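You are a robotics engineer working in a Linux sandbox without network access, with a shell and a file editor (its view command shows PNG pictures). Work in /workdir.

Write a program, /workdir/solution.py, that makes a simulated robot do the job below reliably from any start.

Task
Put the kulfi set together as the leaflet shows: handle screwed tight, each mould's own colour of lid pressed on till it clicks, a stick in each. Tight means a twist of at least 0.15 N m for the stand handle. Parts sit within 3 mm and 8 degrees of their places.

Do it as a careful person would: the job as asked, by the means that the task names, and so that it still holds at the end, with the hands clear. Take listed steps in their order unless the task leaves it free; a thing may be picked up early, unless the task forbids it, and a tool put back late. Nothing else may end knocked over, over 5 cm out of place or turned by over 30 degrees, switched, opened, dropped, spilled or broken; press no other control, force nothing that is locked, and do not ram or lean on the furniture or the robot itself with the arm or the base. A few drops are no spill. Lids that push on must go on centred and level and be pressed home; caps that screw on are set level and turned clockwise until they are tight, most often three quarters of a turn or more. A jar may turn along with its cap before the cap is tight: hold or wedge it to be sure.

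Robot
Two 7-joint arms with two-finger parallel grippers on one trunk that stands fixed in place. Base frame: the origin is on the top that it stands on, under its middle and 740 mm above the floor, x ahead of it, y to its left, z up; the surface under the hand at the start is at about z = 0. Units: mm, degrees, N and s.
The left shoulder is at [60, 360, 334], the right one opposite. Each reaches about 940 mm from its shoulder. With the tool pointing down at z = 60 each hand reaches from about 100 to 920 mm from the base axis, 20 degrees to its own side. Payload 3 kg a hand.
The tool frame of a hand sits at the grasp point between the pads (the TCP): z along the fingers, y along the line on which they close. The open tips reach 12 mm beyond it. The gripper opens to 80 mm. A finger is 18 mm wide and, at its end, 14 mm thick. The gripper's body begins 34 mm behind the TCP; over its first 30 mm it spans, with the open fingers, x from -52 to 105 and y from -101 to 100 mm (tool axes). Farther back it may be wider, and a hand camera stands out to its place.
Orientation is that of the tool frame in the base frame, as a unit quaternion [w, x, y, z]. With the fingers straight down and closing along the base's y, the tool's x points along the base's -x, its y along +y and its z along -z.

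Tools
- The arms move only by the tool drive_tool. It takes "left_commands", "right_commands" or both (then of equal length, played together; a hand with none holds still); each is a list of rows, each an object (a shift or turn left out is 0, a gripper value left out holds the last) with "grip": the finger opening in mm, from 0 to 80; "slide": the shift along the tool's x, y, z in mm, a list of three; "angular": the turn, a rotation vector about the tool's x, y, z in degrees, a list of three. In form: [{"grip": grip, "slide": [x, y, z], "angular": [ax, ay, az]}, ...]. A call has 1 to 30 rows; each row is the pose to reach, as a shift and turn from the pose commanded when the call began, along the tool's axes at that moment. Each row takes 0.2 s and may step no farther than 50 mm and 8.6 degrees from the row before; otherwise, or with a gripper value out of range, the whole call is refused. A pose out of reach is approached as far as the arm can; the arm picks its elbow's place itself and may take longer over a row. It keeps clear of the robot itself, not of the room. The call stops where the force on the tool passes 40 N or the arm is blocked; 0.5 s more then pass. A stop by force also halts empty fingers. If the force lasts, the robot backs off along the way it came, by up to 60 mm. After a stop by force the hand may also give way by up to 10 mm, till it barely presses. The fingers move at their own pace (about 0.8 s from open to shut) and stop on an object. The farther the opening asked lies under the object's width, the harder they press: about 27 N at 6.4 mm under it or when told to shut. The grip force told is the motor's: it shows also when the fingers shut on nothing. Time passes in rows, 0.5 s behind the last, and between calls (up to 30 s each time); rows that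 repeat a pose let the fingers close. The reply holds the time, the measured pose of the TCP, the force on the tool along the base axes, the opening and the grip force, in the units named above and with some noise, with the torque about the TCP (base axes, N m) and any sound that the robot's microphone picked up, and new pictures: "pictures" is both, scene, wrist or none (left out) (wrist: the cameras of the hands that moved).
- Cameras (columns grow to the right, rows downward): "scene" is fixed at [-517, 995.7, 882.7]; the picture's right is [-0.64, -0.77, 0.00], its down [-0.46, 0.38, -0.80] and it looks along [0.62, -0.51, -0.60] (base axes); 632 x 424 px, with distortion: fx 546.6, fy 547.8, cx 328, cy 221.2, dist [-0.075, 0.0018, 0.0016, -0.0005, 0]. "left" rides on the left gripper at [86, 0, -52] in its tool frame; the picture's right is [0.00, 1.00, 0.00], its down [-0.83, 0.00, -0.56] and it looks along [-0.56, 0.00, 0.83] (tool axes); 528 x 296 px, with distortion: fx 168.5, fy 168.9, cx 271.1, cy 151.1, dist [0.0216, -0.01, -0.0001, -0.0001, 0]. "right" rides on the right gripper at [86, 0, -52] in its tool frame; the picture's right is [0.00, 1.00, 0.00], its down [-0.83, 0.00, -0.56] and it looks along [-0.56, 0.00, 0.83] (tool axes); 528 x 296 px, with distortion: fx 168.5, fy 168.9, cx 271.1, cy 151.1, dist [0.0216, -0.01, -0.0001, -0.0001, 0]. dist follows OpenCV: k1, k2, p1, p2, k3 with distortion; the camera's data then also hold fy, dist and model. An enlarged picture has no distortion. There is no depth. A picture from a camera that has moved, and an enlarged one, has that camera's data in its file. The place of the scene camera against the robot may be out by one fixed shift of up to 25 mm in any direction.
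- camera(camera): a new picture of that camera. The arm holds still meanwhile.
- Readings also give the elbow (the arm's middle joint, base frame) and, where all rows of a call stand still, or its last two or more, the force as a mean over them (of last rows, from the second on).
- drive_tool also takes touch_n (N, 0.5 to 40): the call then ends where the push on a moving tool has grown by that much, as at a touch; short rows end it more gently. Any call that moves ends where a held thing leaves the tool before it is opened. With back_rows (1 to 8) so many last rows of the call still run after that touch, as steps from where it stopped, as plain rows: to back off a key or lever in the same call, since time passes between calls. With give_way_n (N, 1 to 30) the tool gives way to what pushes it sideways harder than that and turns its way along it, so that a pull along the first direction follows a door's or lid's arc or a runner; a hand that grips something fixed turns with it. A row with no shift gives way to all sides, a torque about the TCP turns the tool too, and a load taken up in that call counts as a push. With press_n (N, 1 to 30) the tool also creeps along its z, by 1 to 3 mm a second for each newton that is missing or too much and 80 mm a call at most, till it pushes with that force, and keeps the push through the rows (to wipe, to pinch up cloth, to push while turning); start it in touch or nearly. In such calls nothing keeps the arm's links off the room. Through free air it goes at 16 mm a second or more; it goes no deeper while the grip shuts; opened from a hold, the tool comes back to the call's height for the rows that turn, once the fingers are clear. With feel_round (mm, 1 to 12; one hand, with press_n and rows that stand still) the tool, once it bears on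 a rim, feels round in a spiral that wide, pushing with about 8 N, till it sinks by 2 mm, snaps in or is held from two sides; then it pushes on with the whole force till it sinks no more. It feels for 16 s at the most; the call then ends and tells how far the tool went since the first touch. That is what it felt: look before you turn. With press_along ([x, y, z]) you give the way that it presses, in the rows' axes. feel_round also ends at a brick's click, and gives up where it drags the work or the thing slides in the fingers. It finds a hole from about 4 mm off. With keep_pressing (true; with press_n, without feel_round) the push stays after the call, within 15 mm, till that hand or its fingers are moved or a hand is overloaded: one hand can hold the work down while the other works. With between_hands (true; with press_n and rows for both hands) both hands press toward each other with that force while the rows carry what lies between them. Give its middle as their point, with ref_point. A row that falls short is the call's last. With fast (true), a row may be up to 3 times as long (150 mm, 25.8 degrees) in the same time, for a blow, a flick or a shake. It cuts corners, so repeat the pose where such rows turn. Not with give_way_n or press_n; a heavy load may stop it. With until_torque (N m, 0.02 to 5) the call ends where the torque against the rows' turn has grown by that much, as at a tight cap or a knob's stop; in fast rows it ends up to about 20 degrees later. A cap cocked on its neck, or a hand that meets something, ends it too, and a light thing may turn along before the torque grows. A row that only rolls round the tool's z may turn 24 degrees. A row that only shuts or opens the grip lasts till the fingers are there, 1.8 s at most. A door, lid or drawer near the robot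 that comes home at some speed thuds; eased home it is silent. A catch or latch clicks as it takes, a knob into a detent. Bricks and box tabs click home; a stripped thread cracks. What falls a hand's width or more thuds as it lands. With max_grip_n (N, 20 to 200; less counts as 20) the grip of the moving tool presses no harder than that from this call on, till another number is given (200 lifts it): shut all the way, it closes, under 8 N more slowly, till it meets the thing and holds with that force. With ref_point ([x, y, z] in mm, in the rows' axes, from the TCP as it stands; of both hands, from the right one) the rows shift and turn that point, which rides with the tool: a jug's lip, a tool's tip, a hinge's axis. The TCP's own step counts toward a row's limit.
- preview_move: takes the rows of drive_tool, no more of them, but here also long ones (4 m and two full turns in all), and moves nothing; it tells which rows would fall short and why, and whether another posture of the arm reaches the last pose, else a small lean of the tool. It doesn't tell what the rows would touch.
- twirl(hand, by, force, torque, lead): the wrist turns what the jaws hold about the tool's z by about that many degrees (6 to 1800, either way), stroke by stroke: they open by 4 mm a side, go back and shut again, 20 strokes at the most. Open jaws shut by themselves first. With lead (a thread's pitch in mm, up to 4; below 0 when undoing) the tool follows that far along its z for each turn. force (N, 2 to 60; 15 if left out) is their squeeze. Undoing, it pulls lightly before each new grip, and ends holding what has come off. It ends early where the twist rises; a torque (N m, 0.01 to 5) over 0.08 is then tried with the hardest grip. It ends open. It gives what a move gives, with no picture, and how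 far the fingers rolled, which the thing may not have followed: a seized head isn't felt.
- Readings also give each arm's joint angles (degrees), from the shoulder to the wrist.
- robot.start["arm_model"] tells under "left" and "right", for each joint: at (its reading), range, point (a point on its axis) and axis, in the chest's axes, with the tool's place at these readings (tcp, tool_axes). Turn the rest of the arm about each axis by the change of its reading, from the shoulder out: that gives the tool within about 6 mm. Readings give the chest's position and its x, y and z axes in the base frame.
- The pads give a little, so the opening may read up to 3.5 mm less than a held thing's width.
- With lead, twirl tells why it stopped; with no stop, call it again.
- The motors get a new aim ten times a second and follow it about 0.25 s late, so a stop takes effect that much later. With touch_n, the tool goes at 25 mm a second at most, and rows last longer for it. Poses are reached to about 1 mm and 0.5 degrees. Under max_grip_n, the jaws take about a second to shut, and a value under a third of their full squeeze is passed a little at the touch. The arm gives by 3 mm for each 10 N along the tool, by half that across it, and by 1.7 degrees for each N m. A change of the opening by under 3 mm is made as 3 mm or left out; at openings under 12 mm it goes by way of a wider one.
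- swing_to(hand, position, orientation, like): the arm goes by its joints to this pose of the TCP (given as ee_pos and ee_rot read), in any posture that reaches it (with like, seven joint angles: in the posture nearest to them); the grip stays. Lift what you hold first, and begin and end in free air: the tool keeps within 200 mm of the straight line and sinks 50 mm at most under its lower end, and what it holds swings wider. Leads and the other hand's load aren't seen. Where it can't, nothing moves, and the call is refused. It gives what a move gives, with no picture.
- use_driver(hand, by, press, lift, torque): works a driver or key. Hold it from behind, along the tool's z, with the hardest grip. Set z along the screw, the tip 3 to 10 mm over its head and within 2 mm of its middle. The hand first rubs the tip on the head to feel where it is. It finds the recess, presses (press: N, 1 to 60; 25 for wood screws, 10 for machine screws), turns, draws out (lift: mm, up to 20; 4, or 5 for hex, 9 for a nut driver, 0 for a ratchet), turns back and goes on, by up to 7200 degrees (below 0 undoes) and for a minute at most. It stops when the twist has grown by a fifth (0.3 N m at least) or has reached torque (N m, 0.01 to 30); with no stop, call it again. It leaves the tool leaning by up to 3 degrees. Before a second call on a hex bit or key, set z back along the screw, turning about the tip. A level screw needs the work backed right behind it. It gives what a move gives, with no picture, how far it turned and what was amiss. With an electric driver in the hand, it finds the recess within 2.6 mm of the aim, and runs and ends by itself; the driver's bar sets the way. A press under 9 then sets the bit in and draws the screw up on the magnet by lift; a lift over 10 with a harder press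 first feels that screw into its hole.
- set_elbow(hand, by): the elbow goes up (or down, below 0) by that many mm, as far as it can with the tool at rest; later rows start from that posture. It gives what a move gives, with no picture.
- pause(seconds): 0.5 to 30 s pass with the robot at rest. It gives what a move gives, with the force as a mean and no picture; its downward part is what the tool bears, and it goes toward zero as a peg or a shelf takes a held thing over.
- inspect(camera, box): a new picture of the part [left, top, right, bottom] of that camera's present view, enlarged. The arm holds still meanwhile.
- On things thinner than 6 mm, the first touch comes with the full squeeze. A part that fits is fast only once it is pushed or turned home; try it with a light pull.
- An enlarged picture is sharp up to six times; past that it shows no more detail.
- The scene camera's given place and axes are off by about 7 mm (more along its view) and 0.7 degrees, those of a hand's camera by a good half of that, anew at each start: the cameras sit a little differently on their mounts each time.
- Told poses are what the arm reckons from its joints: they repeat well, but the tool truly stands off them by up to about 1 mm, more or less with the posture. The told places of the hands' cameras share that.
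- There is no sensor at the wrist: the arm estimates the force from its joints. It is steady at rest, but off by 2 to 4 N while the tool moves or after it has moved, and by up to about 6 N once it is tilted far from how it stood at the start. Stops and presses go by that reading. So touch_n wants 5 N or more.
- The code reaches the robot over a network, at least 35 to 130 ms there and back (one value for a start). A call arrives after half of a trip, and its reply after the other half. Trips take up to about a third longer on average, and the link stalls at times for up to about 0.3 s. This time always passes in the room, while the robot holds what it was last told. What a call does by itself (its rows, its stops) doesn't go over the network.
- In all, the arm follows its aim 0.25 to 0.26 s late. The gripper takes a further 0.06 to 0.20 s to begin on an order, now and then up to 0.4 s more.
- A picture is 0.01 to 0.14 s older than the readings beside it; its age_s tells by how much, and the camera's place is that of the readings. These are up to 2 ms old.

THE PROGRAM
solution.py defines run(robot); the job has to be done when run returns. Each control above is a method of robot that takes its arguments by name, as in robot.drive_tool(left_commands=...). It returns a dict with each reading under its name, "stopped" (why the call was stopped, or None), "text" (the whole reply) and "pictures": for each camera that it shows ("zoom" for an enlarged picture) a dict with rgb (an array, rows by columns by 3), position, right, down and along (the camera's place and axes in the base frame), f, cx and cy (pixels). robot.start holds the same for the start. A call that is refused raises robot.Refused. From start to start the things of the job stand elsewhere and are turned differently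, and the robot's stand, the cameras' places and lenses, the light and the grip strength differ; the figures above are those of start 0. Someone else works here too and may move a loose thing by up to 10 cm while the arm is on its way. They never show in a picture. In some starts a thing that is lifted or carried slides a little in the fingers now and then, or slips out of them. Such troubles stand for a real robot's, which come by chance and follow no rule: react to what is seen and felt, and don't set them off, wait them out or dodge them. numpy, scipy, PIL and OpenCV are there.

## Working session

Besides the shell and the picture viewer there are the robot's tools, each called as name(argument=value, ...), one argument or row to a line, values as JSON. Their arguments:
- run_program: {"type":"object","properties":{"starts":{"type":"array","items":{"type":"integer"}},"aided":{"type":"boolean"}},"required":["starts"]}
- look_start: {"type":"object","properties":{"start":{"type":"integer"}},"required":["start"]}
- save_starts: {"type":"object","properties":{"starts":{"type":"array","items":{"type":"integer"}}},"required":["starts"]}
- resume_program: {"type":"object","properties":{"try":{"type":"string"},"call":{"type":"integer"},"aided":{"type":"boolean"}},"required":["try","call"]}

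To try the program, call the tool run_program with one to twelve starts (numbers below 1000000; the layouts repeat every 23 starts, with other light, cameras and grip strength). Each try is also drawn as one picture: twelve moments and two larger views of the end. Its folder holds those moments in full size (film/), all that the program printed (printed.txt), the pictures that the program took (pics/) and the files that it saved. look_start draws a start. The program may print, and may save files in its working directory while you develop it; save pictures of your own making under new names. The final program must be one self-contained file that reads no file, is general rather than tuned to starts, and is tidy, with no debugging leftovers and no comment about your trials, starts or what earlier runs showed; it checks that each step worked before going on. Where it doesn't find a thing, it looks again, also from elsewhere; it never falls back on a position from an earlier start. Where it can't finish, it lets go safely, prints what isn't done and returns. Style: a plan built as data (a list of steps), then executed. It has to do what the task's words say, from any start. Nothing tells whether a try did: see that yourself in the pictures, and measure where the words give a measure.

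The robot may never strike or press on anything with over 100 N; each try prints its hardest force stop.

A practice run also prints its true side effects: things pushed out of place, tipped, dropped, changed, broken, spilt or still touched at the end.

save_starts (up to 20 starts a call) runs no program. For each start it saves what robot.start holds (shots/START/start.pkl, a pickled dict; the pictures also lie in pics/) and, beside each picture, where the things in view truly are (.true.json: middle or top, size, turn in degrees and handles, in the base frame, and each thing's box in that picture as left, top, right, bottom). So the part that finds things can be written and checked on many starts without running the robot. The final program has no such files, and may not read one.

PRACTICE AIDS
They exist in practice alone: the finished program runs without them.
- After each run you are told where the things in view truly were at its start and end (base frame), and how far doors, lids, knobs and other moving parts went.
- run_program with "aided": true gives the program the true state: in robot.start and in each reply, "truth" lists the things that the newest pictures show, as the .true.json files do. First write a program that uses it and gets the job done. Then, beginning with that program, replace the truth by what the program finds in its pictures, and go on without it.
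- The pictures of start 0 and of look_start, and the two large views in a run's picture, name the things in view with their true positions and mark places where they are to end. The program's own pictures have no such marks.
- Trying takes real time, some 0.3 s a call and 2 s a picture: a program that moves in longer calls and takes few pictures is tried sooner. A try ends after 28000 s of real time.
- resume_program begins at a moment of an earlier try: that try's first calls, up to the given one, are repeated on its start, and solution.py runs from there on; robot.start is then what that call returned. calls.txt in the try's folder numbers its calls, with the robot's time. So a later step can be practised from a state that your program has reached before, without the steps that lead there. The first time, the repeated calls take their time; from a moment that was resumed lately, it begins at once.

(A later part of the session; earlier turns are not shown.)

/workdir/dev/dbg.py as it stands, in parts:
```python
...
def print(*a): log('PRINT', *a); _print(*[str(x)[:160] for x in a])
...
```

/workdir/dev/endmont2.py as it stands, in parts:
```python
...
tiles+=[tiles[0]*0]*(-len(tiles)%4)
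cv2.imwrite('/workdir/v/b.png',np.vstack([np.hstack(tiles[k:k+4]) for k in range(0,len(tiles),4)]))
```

```bash
cd /workdir && awk '{print}' runs/040_start31337/calls.txt | sed -n 1,5p; grep -n "" runs/040_start31337/calls.txt | awk -F: '$1>=330 && $1<=640' | cut -c1-110 | awk 'NR%1==0' | head -320; cat dev/dbg.py
```

```text
1 1.8 s drive_tool
2 5.1 s drive_tool
3 5.6 s preview_move
4 9.6 s drive_tool
5 10.4 s swing_to
330:330 547.7 s drive_tool
331:331 550.9 s drive_tool
332:332 551.8 s drive_tool
333:333 553.0 s drive_tool
334:334 554.4 s drive_tool
335:335 554.8 s preview_move
336:336 558.6 s drive_tool
337:337 559.4 s swing_to
338:338 559.4 s inspect
339:339 559.6 s inspect
340:340 560.9 s drive_tool
341:341 562.3 s drive_tool
342:342 565.7 s drive_tool
343:343 568.2 s drive_tool
344:344 569.6 s drive_tool
345:345 571.0 s drive_tool
346:346 571.5 s preview_move
347:347 574.9 s drive_tool
348:348 575.7 s swing_to
349:349 576.7 s drive_tool
350:350 576.7 s inspect
351:351 578.4 s drive_tool
352:352 581.5 s drive_tool
353:353 582.5 s drive_tool
354:354 583.6 s drive_tool
355:355 585.0 s drive_tool
356:356 585.4 s preview_move
357:357 589.6 s drive_tool
358:358 590.4 s swing_to
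359:359 590.5 s inspect
360:360 590.6 s inspect
361:361 591.9 s drive_tool
362:362 593.3 s drive_tool
363:363 596.6 s drive_tool
364:364 599.4 s drive_tool
365:365 600.4 s drive_tool
366:366 601.7 s drive_tool
367:367 602.2 s preview_move
368:368 607.0 s drive_tool
369:369 607.8 s swing_to
370:370 608.7 s drive_tool
371:371 608.8 s inspect
372:372 610.4 s drive_tool
373:373 613.4 s drive_tool
374:374 614.4 s drive_tool
375:375 615.5 s drive_tool
376:376 616.5 s drive_tool
377:377 618.0 s drive_tool
378:378 618.3 s preview_move
379:379 621.2 s drive_tool
380:380 622.6 s drive_tool
381:381 622.6 s camera
382:382 622.8 s preview_move
383:383 626.2 s drive_tool
384:384 626.3 s camera
385:385 626.5 s preview_move
386:386 628.6 s drive_tool
387:387 628.7 s camera
388:388 628.9 s preview_move
389:389 631.9 s drive_tool
390:390 631.9 s camera
391:391 632.1 s preview_move
392:392 634.5 s drive_tool
393:393 634.5 s camera
394:394 634.8 s preview_move
395:395 637.5 s drive_tool
396:396 637.6 s camera
397:397 641.5 s preview_move
398:398 647.2 s drive_tool
399:399 647.3 s inspect
400:400 647.5 s preview_move
401:401 649.3 s drive_tool
402:402 649.4 s inspect
403:403 649.6 s preview_move
404:404 653.2 s drive_tool
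405:405 653.3 s inspect
406:406 653.5 s preview_move
407:407 656.9 s drive_tool
408:408 657.0 s inspect
409:409 662.0 s preview_move
410:410 668.6 s drive_tool
411:411 669.7 s drive_tool
412:412 669.8 s inspect
413:413 670.8 s preview_move
414:414 677.4 s drive_tool
415:415 679.2 s drive_tool
416:416 680.3 s drive_tool
417:417 680.4 s inspect
418:418 682.1 s drive_tool
419:419 684.8 s drive_tool
420:420 685.8 s drive_tool
421:421 687.3 s drive_tool
422:422 688.6 s drive_tool
423:423 688.8 s inspect
424:424 689.8 s preview_move
425:425 695.5 s drive_tool
426:426 697.2 s set_elbow
427:427 698.4 s drive_tool
428:428 702.6 s drive_tool
429:429 703.6 s drive_tool
430:430 704.9 s drive_tool
431:431 705.4 s preview_move
432:432 710.9 s drive_tool
433:433 712.3 s set_elbow
434:434 713.2 s swing_to
435:435 713.3 s inspect
436:436 714.4 s drive_tool
437:437 716.0 s drive_tool
438:438 716.2 s preview_move
439:439 720.4 s drive_tool
440:440 721.4 s drive_tool
441:441 725.7 s swing_to
442:442 725.8 s camera
443:443 726.0 s preview_move
444:444 729.3 s drive_tool
445:445 729.4 s camera
446:446 729.6 s preview_move
447:447 731.7 s drive_tool
448:448 731.8 s camera
449:449 732.0 s preview_move
450:450 735.0 s drive_tool
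451:451 735.0 s camera
452:452 735.2 s preview_move
453:453 737.6 s drive_tool
454:454 737.6 s camera
455:455 737.8 s preview_move
456:456 740.6 s drive_tool
457:457 742.8 s swing_to
458:458 742.9 s camera
459:459 746.7 s preview_move
460:460 752.5 s drive_tool
461:461 752.5 s inspect
462:462 752.8 s preview_move
463:463 755.1 s drive_tool
464:464 755.2 s inspect
465:465 755.4 s preview_move
466:466 758.2 s drive_tool
467:467 758.2 s inspect
468:468 758.5 s preview_move
469:469 761.8 s drive_tool
470:470 761.9 s inspect
471:471 765.0 s preview_move
472:472 771.6 s drive_tool
473:473 772.3 s drive_tool
474:474 772.4 s inspect
475:475 773.3 s preview_move
476:476 778.3 s drive_tool
477:477 779.4 s drive_tool
478:478 779.5 s inspect
479:479 781.0 s drive_tool
480:480 786.1 s drive_tool
481:481 787.1 s drive_tool
482:482 788.5 s drive_tool
483:483 789.9 s drive_tool
484:484 790.0 s inspect
485:485 790.2 s inspect
486:486 790.4 s inspect
487:487 790.6 s inspect
488:488 791.3 s preview_move
489:489 795.2 s drive_tool
490:490 797.0 s set_elbow
491:491 798.1 s drive_tool
492:492 801.4 s drive_tool
493:493 802.5 s drive_tool
494:494 803.9 s drive_tool
495:495 804.3 s preview_move
496:496 806.7 s drive_tool
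497:497 807.5 s swing_to
498:498 807.6 s inspect
499:499 808.7 s drive_tool
500:500 810.2 s drive_tool
501:501 810.4 s preview_move
502:502 814.0 s drive_tool
503:503 815.0 s drive_tool
504:504 820.3 s swing_to
505:505 820.4 s camera
506:506 820.6 s preview_move
507:507 824.0 s drive_tool
508:508 824.0 s camera
509:509 824.2 s preview_move
510:510 826.4 s drive_tool
511:511 826.5 s camera
512:512 826.7 s preview_move
513:513 829.6 s drive_tool
514:514 829.7 s camera
515:515 829.9 s preview_move
516:516 832.3 s drive_tool
517:517 832.3 s camera
518:518 832.5 s preview_move
519:519 835.3 s drive_tool
520:520 837.5 s swing_to
521:521 837.6 s camera
522:522 841.4 s preview_move
523:523 847.2 s drive_tool
524:524 847.2 s inspect
525:525 847.5 s preview_move
526:526 849.9 s drive_tool
527:527 849.9 s inspect
528:528 850.2 s preview_move
529:529 852.9 s drive_tool
530:530 853.0 s inspect
531:531 853.2 s preview_move
532:532 856.6 s drive_tool
533:533 856.7 s inspect
534:534 863.4 s preview_move
535:535 870.0 s drive_tool
536:536 870.7 s drive_tool
537:537 870.8 s inspect
538:538 871.9 s preview_move
539:539 876.4 s drive_tool
540:540 877.8 s drive_tool
541:541 877.8 s inspect
542:542 879.5 s drive_tool
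543:543 882.5 s drive_tool
544:544 883.4 s drive_tool
545:545 884.4 s drive_tool
546:546 885.3 s drive_tool
547:547 886.9 s drive_tool
548:548 887.1 s preview_move
549:549 890.5 s drive_tool
550:550 892.0 s drive_tool
551:551 892.1 s camera
552:552 892.3 s preview_move
553:553 895.7 s drive_tool
554:554 898.3 s swing_to
555:555 898.4 s camera
556:556 898.6 s preview_move
557:557 900.8 s drive_tool
558:558 900.8 s camera
559:559 901.0 s preview_move
560:560 904.0 s drive_tool
561:561 904.1 s camera
562:562 904.3 s preview_move
563:563 906.6 s drive_tool
564:564 906.7 s camera
565:565 906.9 s preview_move
566:566 909.7 s drive_tool
567:567 912.1 s swing_to
568:568 912.2 s camera
569:569 916.6 s preview_move
570:570 922.4 s drive_tool
571:571 922.4 s inspect
572:572 922.7 s preview_move
573:573 925.1 s drive_tool
574:574 925.1 s inspect
575:575 925.4 s preview_move
576:576 928.2 s drive_tool
577:577 928.2 s inspect
578:578 928.5 s preview_move
579:579 931.9 s drive_tool
580:580 932.0 s inspect
581:581 938.2 s preview_move
582:582 944.8 s drive_tool
583:583 945.5 s drive_tool
584:584 945.7 s inspect
585:585 946.8 s preview_move
586:586 953.2 s drive_tool
587:587 954.2 s drive_tool
588:588 954.3 s inspect
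589:589 955.9 s drive_tool
590:590 959.3 s drive_tool
591:591 960.3 s drive_tool
592:592 961.9 s drive_tool
593:593 963.3 s drive_tool
594:594 963.5 s inspect
595:595 964.2 s preview_move
596:596 969.4 s drive_tool
597:597 970.7 s set_elbow
598:598 971.9 s drive_tool
599:599 975.5 s drive_tool
600:600 976.4 s drive_tool
601:601 977.8 s drive_tool
602:602 978.2 s preview_move
603:603 980.8 s drive_tool
604:604 980.9 s inspect
605:605 982.2 s drive_tool
606:606 987.5 s drive_tool
607:607 988.5 s drive_tool
608:608 990.0 s drive_tool
609:609 991.3 s drive_tool
610:610 991.5 s inspect
611:611 992.1 s preview_move
612:612 994.1 s drive_tool
613:613 995.3 s drive_tool
614:614 998.7 s drive_tool
615:615 999.7 s drive_tool
616:616 1001.0 s drive_tool
617:617 1001.6 s preview_move
618:618 1003.1 s drive_tool
619:619 1003.9 s swing_to
620:620 1004.0 s inspect
621:621 1005.3 s drive_tool
622:622 1010.7 s drive_tool
623:623 1011.6 s drive_tool
624:624 1013.1 s drive_tool
625:625 1014.5 s drive_tool
626:626 1014.6 s inspect
627:627 1015.3 s preview_move
628:628 1017.3 s drive_tool
629:629 1018.4 s drive_tool
630:630 1021.9 s drive_tool
631:631 1022.9 s drive_tool
632:632 1024.2 s drive_tool
633:633 1024.7 s preview_move
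634:634 1026.2 s drive_tool
635:635 1027.0 s swing_to
636:636 1027.1 s inspect
637:637 1028.4 s drive_tool
638:638 1033.8 s drive_tool
639:639 1034.7 s drive_tool
640:640 1036.4 s drive_tool


# ======== development diagnostics
import re, pickle, time, traceback
np.set_printoptions(precision=1, suppress=True, linewidth=220)
_log = open('log.txt', 'w'); _state = dict(t=0, n=0, truth=None, cpu=time.process_time(), own=0.0, worst=0); _fits = []; _stocks = []; _exams = []
_print = print
def log(*a): _log.write(f"{_state['t']:.0f} " + ' '.join(str(x) for x in a) + '\n'); _log.flush()
def print(*a): log('PRINT', *a); _print(*[str(x)[:160] for x in a])
_NAME = {'base':'kulfi stand base','holder':'mould holder','mould':'kulfi mould','lid':'mould lid','handle':'stand handle','stick':'bamboo stick'}
class _Robot:
    def __init__(s, r): s._r = r; s.start = r.start; s.Refused = r.Refused; s.last = time.process_time()
    def __getattr__(s, name):
        f = getattr(s._r, name)
        def call(**kw):
            think = time.process_time() - s.last; _state['own'] += think
            if think > 6: log(f'  think {think:.0f}s before', name)
            try: r = f(**kw)
            except s.Refused as e: log('REFUSED', name, e); raise
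            finally: s.last = time.process_time()
            _state['n'] += 1; _state['t'] = r.get('time_s', _state['t'])
            if name in ('camera', 'inspect'): _state['truth'] = r.get('truth')
            heard = [l for l in r['text'].split('\n') if l.startswith('heard')]
            if r.get('stopped') or heard: log(f"  #{_state['n']} stop", re.sub(r'stopped in | .left hand.|the force on the tool changed by as much as was asked.*', '', str(r.get('stopped')))[:120], heard, 'z', r['left_ee_pos'][2], 'F', r['left_force'], 'gap', r['left_finger_gap'])
            elif name == 'drive_tool' and norm(r['left_force']) > 9: log(f"  #{_state['n']} force", r['left_force'], 'twist', r['left_wrist_torque'][2], 'grip', r['left_grasp_force'], 'z', r['left_ee_pos'][2])
            if name == 'preview_move' and 'fall short' in r['text']: log('  preview', re.sub(r'(, \d+)+ ', ' ', r['text'])[20:260].replace('\n', ' '))
            if name == 'drive_tool' and re.search('short|reach|body', r['text']): log('  text', r['text'][:400].replace('\n', ' '))
            return r
        return call
def _truth(kind, T):
    L = _state['truth']
    if not L or kind not in _NAME: return ''
    c = moved(T, SHAPES[kind].bounds.mean(0)); L = [t for t in L if t['name'] == _NAME[kind]]
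    if not L: return ''
    t = min(L, key=lambda t: norm(t['centre'] - c))
    if norm(t['centre'] - c) > 25: return ''
    return f"| err {c - t['centre']} tilt {t['tilt']}/{lean(T):.0f}" + (f" yaw {wrapped(bearing(T[:3,0]) - t['yaw'], 0, 60):.1f}" if kind in ('base', 'holder') else '')
def _pack(v): return dict(picture=v.picture, gap=v.gap, table=v.table, camera=v.camera, hand=v.hand)
def _say(t): return f"{t} {t.middle.round().astype(int)} lean {lean(t.T):.0f}" if t else 'None'
_fit = fit
def fit(views, thing, others, frame, search, spread):
    T0 = thing.T; q, T = _fit(views, thing, others, frame, search, spread)
    d = inv(frame) @ T @ inv(T0) @ frame; k = len(_fits)
    _fits.append(dict(n=_state['n'], views=[_pack(v) for v in views], thing=(thing.kind, T0, thing.colour), after=T, others=[(t.kind, t.T) for t in others], frame=frame, search=search, spread=spread, q=q))
    log(f"  fit{k} #{_state['n']} {thing} q={q:.2f} d={d[:3,3]} {Rotation.from_matrix(d[:3,:3]).as_rotvec(degrees=True)} {_truth(thing.kind, T)}")
    return q, T
_identify = identify
def identify(guess, views, others):
    _exams.append(dict(n=_state['n'], guess=(guess.kind, guess.T, guess.colour), views=[_pack(v) for v in views], others=[(t.kind, t.T, t.colour) for t in others], truth=_state['truth']))
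    r = _identify(guess, views, others); log(f'  identify{len(_exams) - 1}', _say(guess), len(views), 'views ->', _say(r)); return r
def _wrap(cls, name, text):
    f = getattr(cls, name)
    def g(self, *a, **k):
        r = f(self, *a, **k); log(' ', name, text(self, r, *a)); return r
    setattr(cls, name, g)
_wrap(Job, 'go', lambda s, r, *a: f"{polar(r.T).round().astype(int)} cost {r.cost:.1f} rise {r.rise:.1f} q={np.round(s.arm.joints).astype(int)} e{s.arm.elbow:.0f}")
_wrap(Job, 'set_down', lambda s, r, *a: _say(s.loose[-1]))
_wrap(Arm, 'descend', lambda s, r, *a: f'{r:.1f}')
_wrap(Job, 'take_hold', lambda s, r, *a: f'{_say(r.thing)} gap {s.arm.gap} moves {detours(r.thing.kind, r.grip)}')
_wrap(Job, 'turn_handle', lambda s, r, *a: f'firm {r} turned {s.turned:.0f}')
_wrap(Job, 'make_room', lambda s, r, *a: _say(a[0]))
_wrap(Job, 'work_spot', lambda s, r, *a: f'{r[0]} {[str(t) for t in r[1]]} leaflet {s.leaflet.distance(r[0]):.0f}')
_solve = solve_mount
def solve_mount(sightings):
    T, e = _solve(sightings); log('  mount', T[:3, 3], Rotation.from_matrix(T[:3,:3]).as_rotvec(degrees=True).round(2).tolist(), f'misfit {e:.2f}'); return T, e
def _stock(s, r, *a):
    _stocks.append(dict(n=_state['n'], views=[(v.picture, v.gap) for v in s.overview.views], mount=s.arm.mount, in_hand=s.arm.in_hand, things=[(t.kind, t.T, t.colour) for t in s.things()], truth=_state['truth']))
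    return f'{len(_stocks) - 1} missing {dict(s.missing())} ' + ' '.join(f"{t.kind[0]}{(t.colour or '-')[0]}({t.middle[0]:.0f},{t.middle[1]:.0f}{',L' if lean(t.T) > 30 else ''})" for t in s.things()[len(FIXTURES):] if t.kind != 'stick' and (t not in s.stand.values() or t.kind == 'base'))
_wrap(Job, 'take_stock', _stock); _wrap(Job, 'check_stock', _stock)
def _step(step):
    def action(job, *a):
        log(f"STEP #{_state['n']}", step.name, f"cpu {_state['own']:.0f}"); return step.action(job, *a)
    return Step(step.name, action, step.arguments)
if 'SCENARIO' in globals(): PLAN = SCENARIO(PLAN)
PLAN = [_step(s) for s in PLAN][:STOP_AFTER]
_run = run
def run(robot):
    try: _run(_Robot(robot))
    except Exception: log(traceback.format_exc()); raise
    finally: pickle.dump(dict(fits=_fits, stocks=_stocks, exams=_exams), open('debug.pkl', 'wb'))
```

```bash
cd /workdir && cat > dev/picmont.py <<'EOF'
import sys,glob,cv2,numpy as np,os
run,a,b=sys.argv[1],int(sys.argv[2]),int(sys.argv[3]); cols=int(sys.argv[4]) if len(sys.argv)>4 else 6
tiles=[]
for f in sorted(glob.glob(f'/workdir/runs/{run}/pics/*_zoom.png')):
    k=int(os.path.basename(f).split('_')[0])
    if a<=k<=b:
        im=cv2.imread(f); s=min(320/im.shape[1],240/im.shape[0]); im=cv2.resize(im,None,fx=s,fy=s,interpolation=cv2.INTER_AREA)
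        t=np.zeros((240,320,3),np.uint8); t[:im.shape[0],:im.shape[1]]=im; cv2.putText(t,str(k),(4,20),0,.6,(255,255,255),2); tiles.append(t)
tiles+=[tiles[0]*0]*(-len(tiles)%cols)
cv2.imwrite('/workdir/v/b.png',np.vstack([np.hstack(tiles[k:k+cols]) for k in range(0,len(tiles),cols)]))
print(len(tiles))
EOF
python3 dev/picmont.py 040_start31337 368 612
```

```text
36
```

View /workdir/v/b.png

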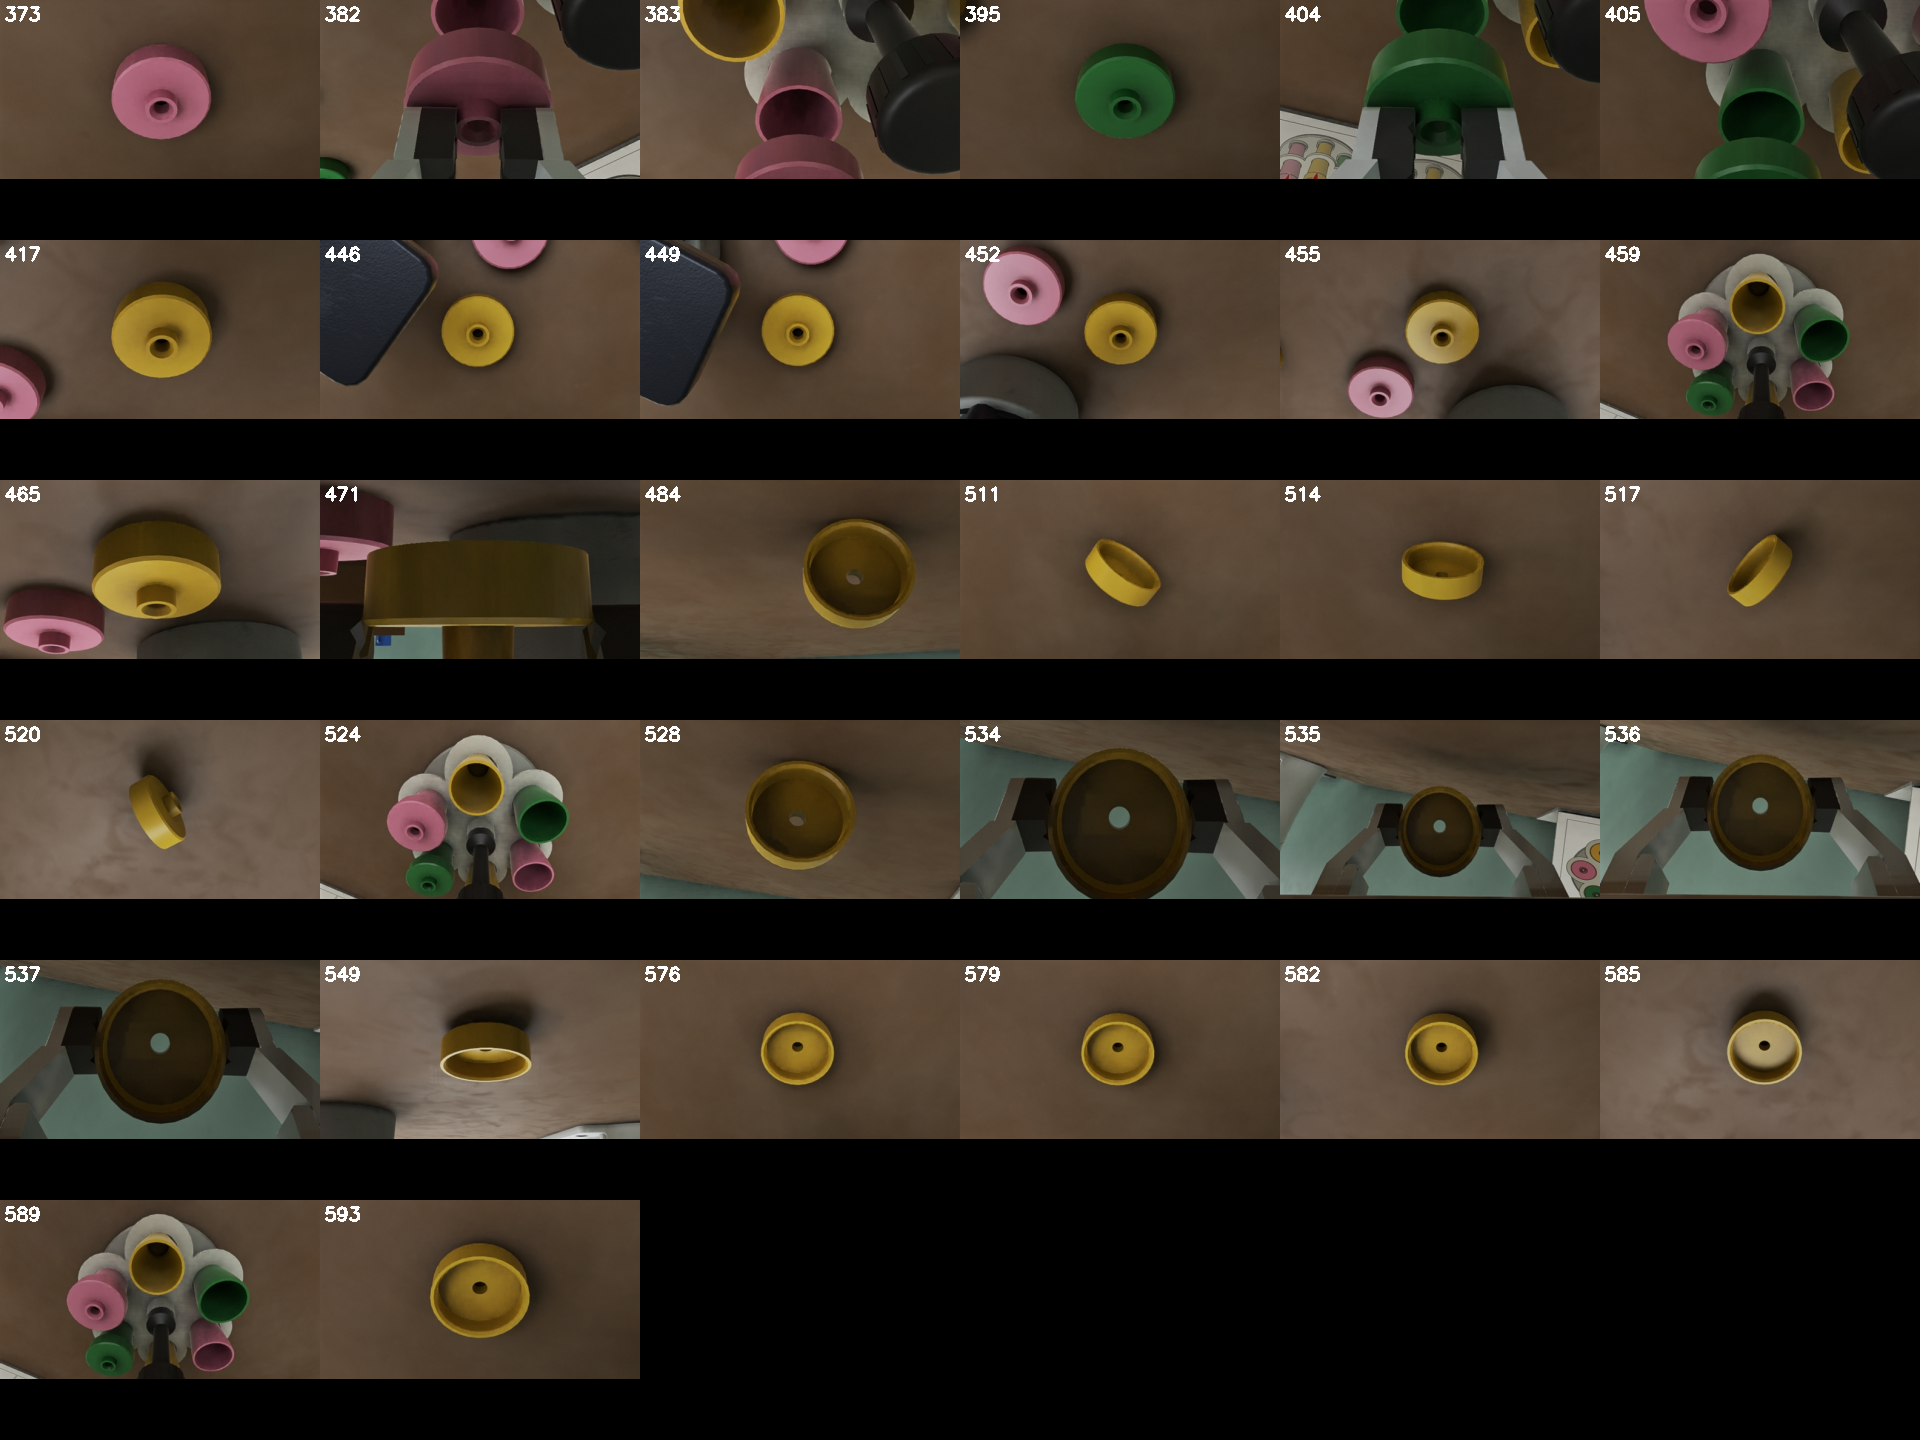

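```bash
cd /workdir && python3 dev/picmont.py 040_start31337 594 860
```

```text
36
```

View /workdir/v/b.png

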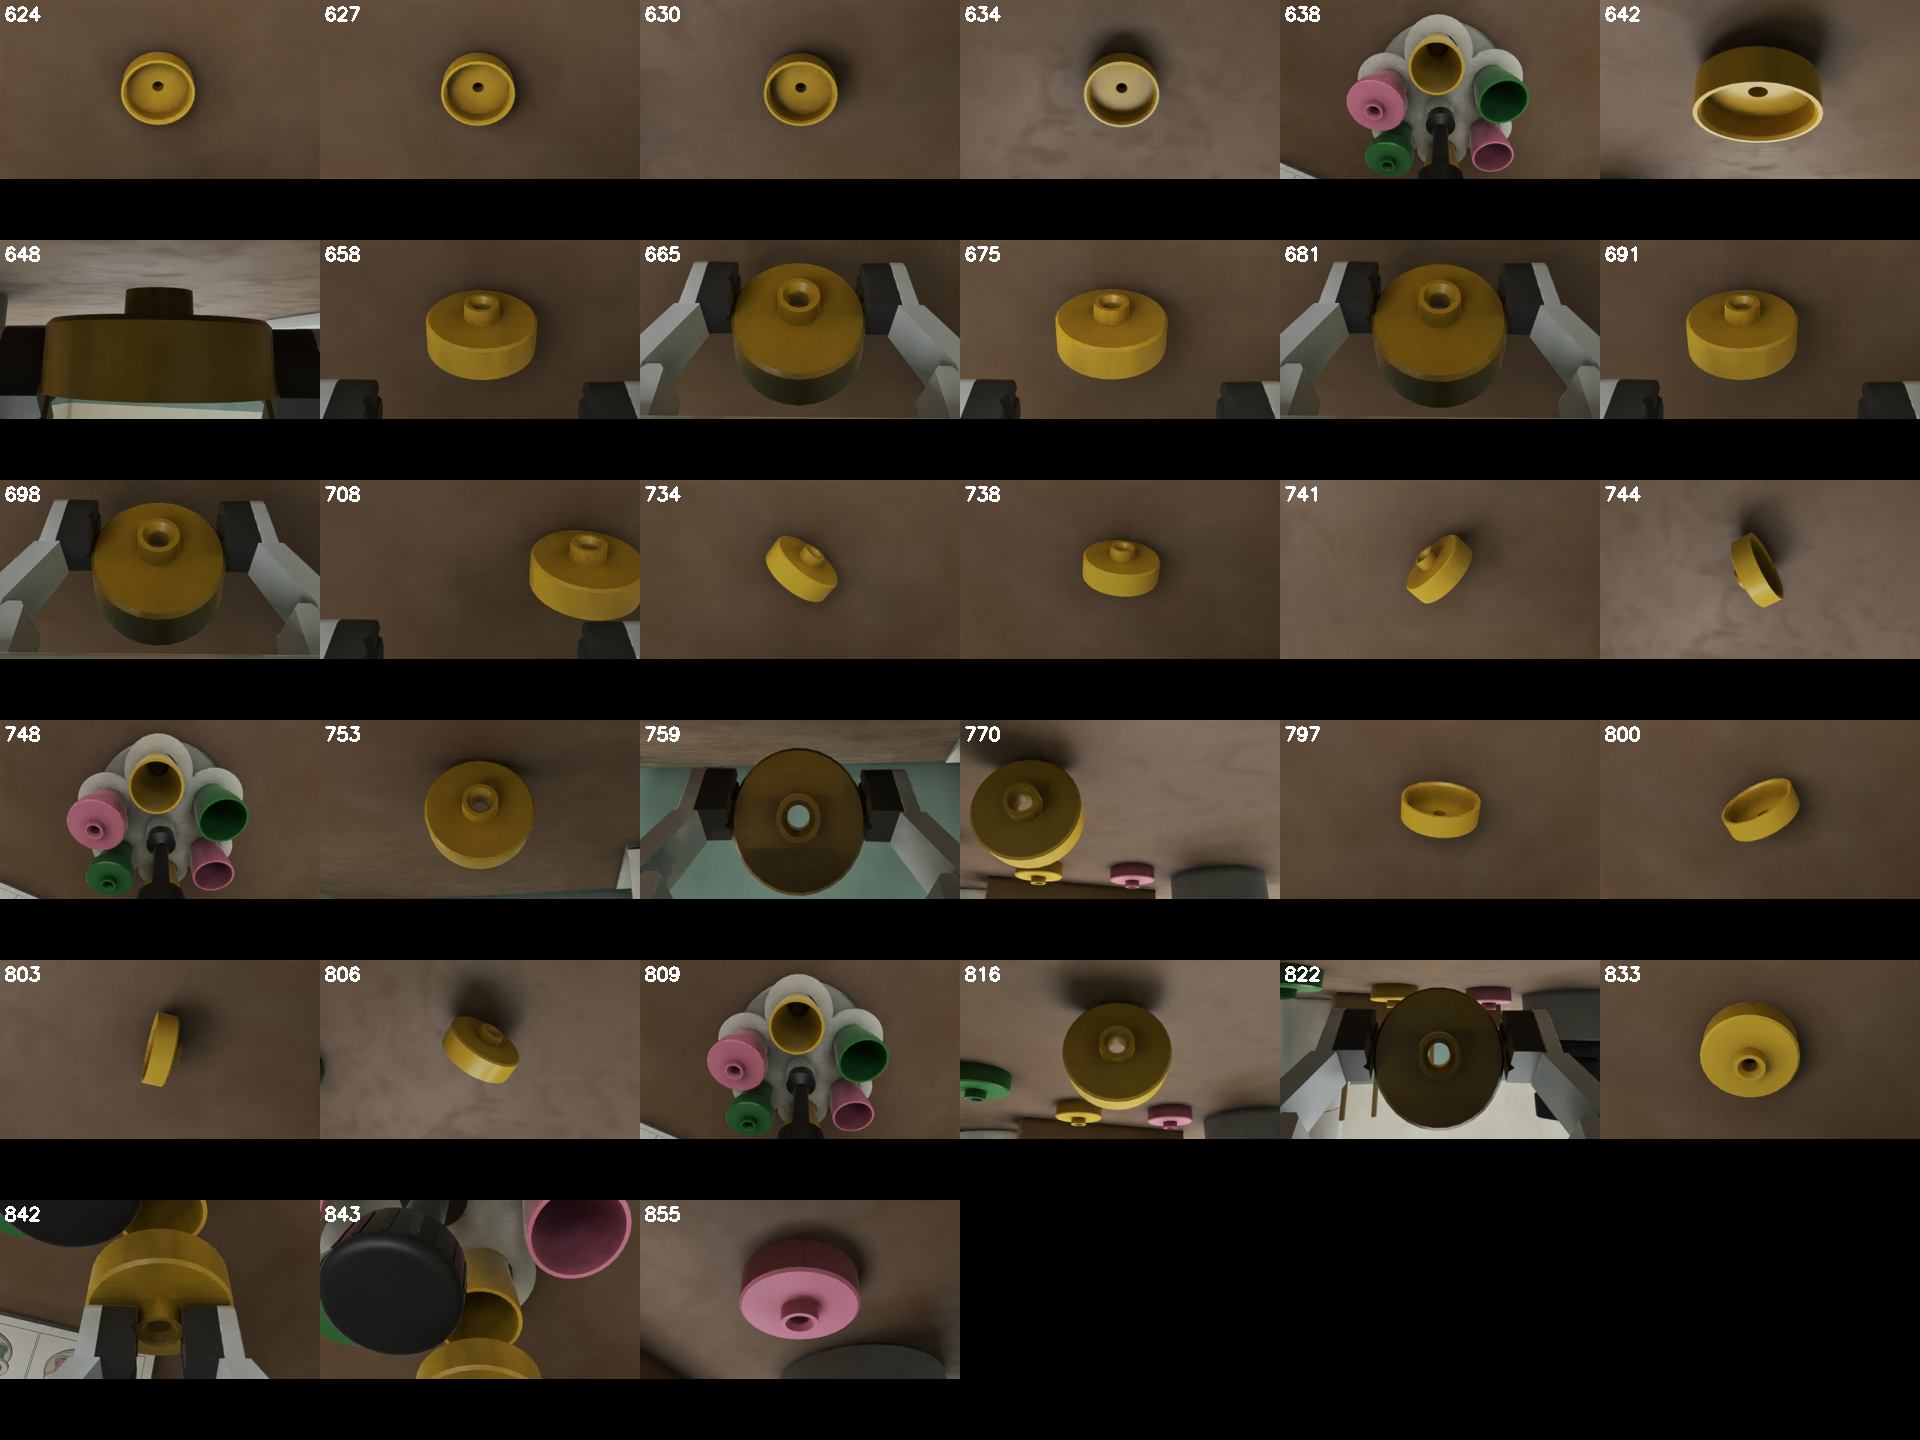

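```bash
cd /workdir && grep -n "stances" src/a_geometry.py src/b_vision.py | head -20; sed -n '/^SHAPES/,/^}/p' src/a_geometry.py; sed -n '/^class Shape/,/^class Thing/p' src/a_geometry.py | head -120
```

```text
src/a_geometry.py:155:    def stances(self):
src/a_geometry.py:314:    """If the thing is seen very nearly in one of its stances on the table, take it to be exactly so."""
src/a_geometry.py:315:    for stance in thing.shape.stances:
src/b_vision.py:249:    def guesses(self, kind, colour, stances, heights, taken):
src/b_vision.py:251:        scores = np.array([self.match(Thing(kind, T, colour), heights) for T in stances])
src/b_vision.py:258:            thing = Thing(kind, pose((self.X[i, j], self.Y[i, j], 0)) @ stances[scores[:, i, j].argmax()], colour)
src/b_vision.py:365:    trials = [guess.T] + [thing.T @ end for thing in hunted for end in shape.stances[:1 if kind == 'stick' else 3:2]]
SHAPES = {
    'base': Lathe([(77.8, 0), (77.8, 4.7), (10.5, 4.7), (10.5, 44), (7.5, 44), (7.5, 60), (3, 65), (3, 74)],
                  [ring(77.8, 4.7, start=a, span=120) for a in (0, 120, 240)]
                  + [ring(15, 10.5, seat) for seat in SEATS]),
    'holder': Holder(),
    'handle': Lathe([(13.5, 0), (13.5, 11), (6.1, 17), (6.1, 67), (15, 72.5), (15, 86), (13.3, 88)],
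                    [ring(13.5, 0.1), ring(13.5, 11), ring(15, 72.5), ring(14.6, 87)], [0, 2, 4]),
    'mould': Lathe([(13.4, 0), (19, 85)], [ring(13.4, 0), ring(19, 85), ring(17.2, 85)], [0]),
    'lid': Lathe([(21.9, 0), (21.9, 13), (6.8, 13), (6.8, 19.2)],
                 [ring(21.9, 0), ring(19.4, 0), ring(21.9, 13), ring(6.8, 19.2), ring(5.1, 19.2)], [0]),
    'stick': Lathe([(3, 0), (3, 125)], [ring(2.3, 0), ring(3, 0.9), ring(3, 124.1), ring(2.3, 125)], [0]),
    'block': Block(),
    'leaflet': Prism([(0, 0), (143, 280), (260, 280), (260, 0)], -220, 220),
    'leaflet foot': box(0, 40, -208, 208, 0, 10),
    'arm foot': Lathe([(95, 0), (95, 125), (70, 150), (70, 330)]),
    'arm heel': Prism([(-155, 0), (-155, 70), (-70, 130), (-30, 130), (-30, 0)], -85, 85),
    'pole': Lathe([(50, 0), (50, 42), (45, 58), (22, 60), (22, 84), (16, 104), (16, 700)]),
    'pole bar': box(-60, 71, -26, 26, 84, 104),
    'pole socket': box(-117, -50, -32, 32, 84, 122),
}
class Shape:
    """A solid in its own frame: `distance` is below zero inside, `bounds` are two opposite corners."""

    def outward(self, points):
        return unit(np.stack([self.distance(points + e) - self.distance(points - e) for e in 0.01 * np.eye(3)], -1))

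    def surface(self, spacing, margin=0.0):
        """Points about `spacing` apart and `margin` outside the solid, in no order."""
        xs, ys, zs = (np.arange(low - margin - 0.47 * spacing, high + margin + spacing, spacing)
                      for low, high in self.bounds.T)
        cuts = (np.stack(np.meshgrid(xs, y, zs), -1).reshape(-1, 3) for y in ys)
        points = np.concatenate([cut[abs(self.distance(cut) - margin - spacing / 3) < 0.57 * spacing] for cut in cuts])
        for _ in range(3):
            points = points - (self.distance(points) - margin)[:, None] * self.outward(points)
        return np.random.default_rng(0).permutation(points)

    def skin(self):
        return self.surface(3)


class Prism(Shape):
    """A convex outline in the x-z plane, drawn out from y0 to y1."""

    def __init__(self, outline, y0, y1):
        self.corners = np.array([(x, y, z) for x, z in outline for y in (y0, y1)], float)
        self.planes = np.unique(ConvexHull(self.corners).equations.round(6), axis=0)
        self.bounds = np.array([self.corners.min(0), self.corners.max(0)])

    def distance(self, points):
        return (points @ self.planes[:, :3].T + self.planes[:, 3]).max(-1)


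def box(x0, x1, y0, y1, z0, z1):
    return Prism([(x0, z0), (x1, z0), (x1, z1), (x0, z1)], y0, y1)


class Lathe(Shape):
    """A round solid from its (radius, z) profile, with the rings and walls that show as edges."""

    def __init__(self, profile, rings=(), walls=()):
        self.radii, self.heights = np.array(profile, float).T
        self.section = np.array([(0, profile[0][1]), *profile, (0, profile[-1][1])], float)
        self.radius, self.height = self.radii.max(), self.heights[-1]
        self.bounds = np.array([(-self.radius, -self.radius, 0), (self.radius, self.radius, self.height)])
        self.rings, self.walls = list(rings), [(profile[k], profile[k + 1]) for k in walls]

    def distance(self, points):
        r, z = np.hypot(points[..., 0], points[..., 1]), points[..., 2]
        gap = np.inf
        for (r0, z0), (dr, dz) in zip(self.section, np.diff(self.section, axis=0)):
            t = np.clip(((r - r0) * dr + (z - z0) * dz) / (dr * dr + dz * dz), 0, 1)
            gap = np.minimum(gap, np.hypot(r - r0 - t * dr, z - z0 - t * dz))
        return np.where(r < np.interp(z, self.heights, self.radii, left=0, right=0), -gap, gap)

    def stances(self):
        """How it can rest over the origin: upright, on its side with its top towards x, and upside down."""
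        slope = np.degrees(np.arctan2(self.radius - self.radii[0], self.heights[self.radii.argmax()]))
        return [pose(), pose((-self.height / 2, 0, self.radii[0]), (0, 90 - slope, 0)),
                pose(self.height * UP, (0, 180, 0))]

    def edges(self, eye):
        """Edge points and edge directions for a camera at `eye`."""
        lines = list(self.rings)
        for (r0, z0), (r1, z1) in self.walls:
            grazing = (r0 + (r1 - r0) / (z1 - z0) * (eye[2] - z0)) / np.hypot(eye[0], eye[1])
            if abs(grazing) < 0.9:
                t = np.linspace(0.08, 0.92, int(np.clip((z1 - z0) / 4, 3, 20)))[:, None]
                for side in (-1, 1):
                    out = direction(bearing(eye) + side * np.degrees(np.arccos(grazing)))
                    a, b = r0 * out + (0, 0, z0), r1 * out + (0, 0, z1)
                    lines.append((a + t * (b - a), unit(b - a) + 0 * t))
        return [np.concatenate(column) for column in zip(*lines)]


SEATS = [56 * direction(60.0 * k) for k in range(6)]


class Holder(Lathe):
    """A hub on a plate of six rings."""

    def __init__(self):
        rings = [ring(14, 22)]
        for k, seat in enumerate(SEATS):
            rings += [ring(17.15, 4, seat), ring(30.1, 4, seat, 60 * k - 85, 170)]
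        super().__init__([(14, 0), (14, 22)], rings)
        self.radius = 86.1
        self.bounds[:, :2] = [[-self.radius], [self.radius]]

    def distance(self, points):
        x, y, z = np.moveaxis(points, -1, 0)
        to_seat = np.min([np.hypot(x - seat[0], y - seat[1]) for seat in SEATS], 0)
        in_plan = np.maximum(np.minimum(to_seat - 30.1, np.hypot(x, y) - 45), 17.15 - to_seat)
        return np.minimum(np.maximum(in_plan, abs(z - 2) - 2), super().distance(points))


BLOCK_HOLES = [pose((34 * (k - 2.5), 0, 5)) for k in range(6)]


class Block(Prism):
    """The bar that the sticks stand in."""

    def __init__(self):
        super().__init__([(-107, 0), (107, 0), (107, 38), (-107, 38)], -25, 25)

    def edges(self, eye):
        lines = [ring(3.8, 33, hole[:3, 3]) for hole in BLOCK_HOLES]
        corners = np.array([(-107, -25, 38), (107, -25, 38), (107, 25, 38), (-107, 25, 38)])
        for a, b in zip(corners, np.roll(corners, 1, 0)):
            t = np.linspace(0.03, 0.97, 30)[:, None]
            lines.append((a + t * (b - a), unit(b - a) + 0 * t))
        return [np.concatenate(column) for column in zip(*lines)]


SHAPES = {
    'base': Lathe([(77.8, 0), (77.8, 4.7), (10.5, 4.7), (10.5, 44), (7.5, 44), (7.5, 60), (3, 65), (3, 74)],
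                  [ring(77.8, 4.7, start=a, span=120) for a in (0, 120, 240)]
                  + [ring(15, 10.5, seat) for seat in SEATS]),
    'holder': Holder(),
```

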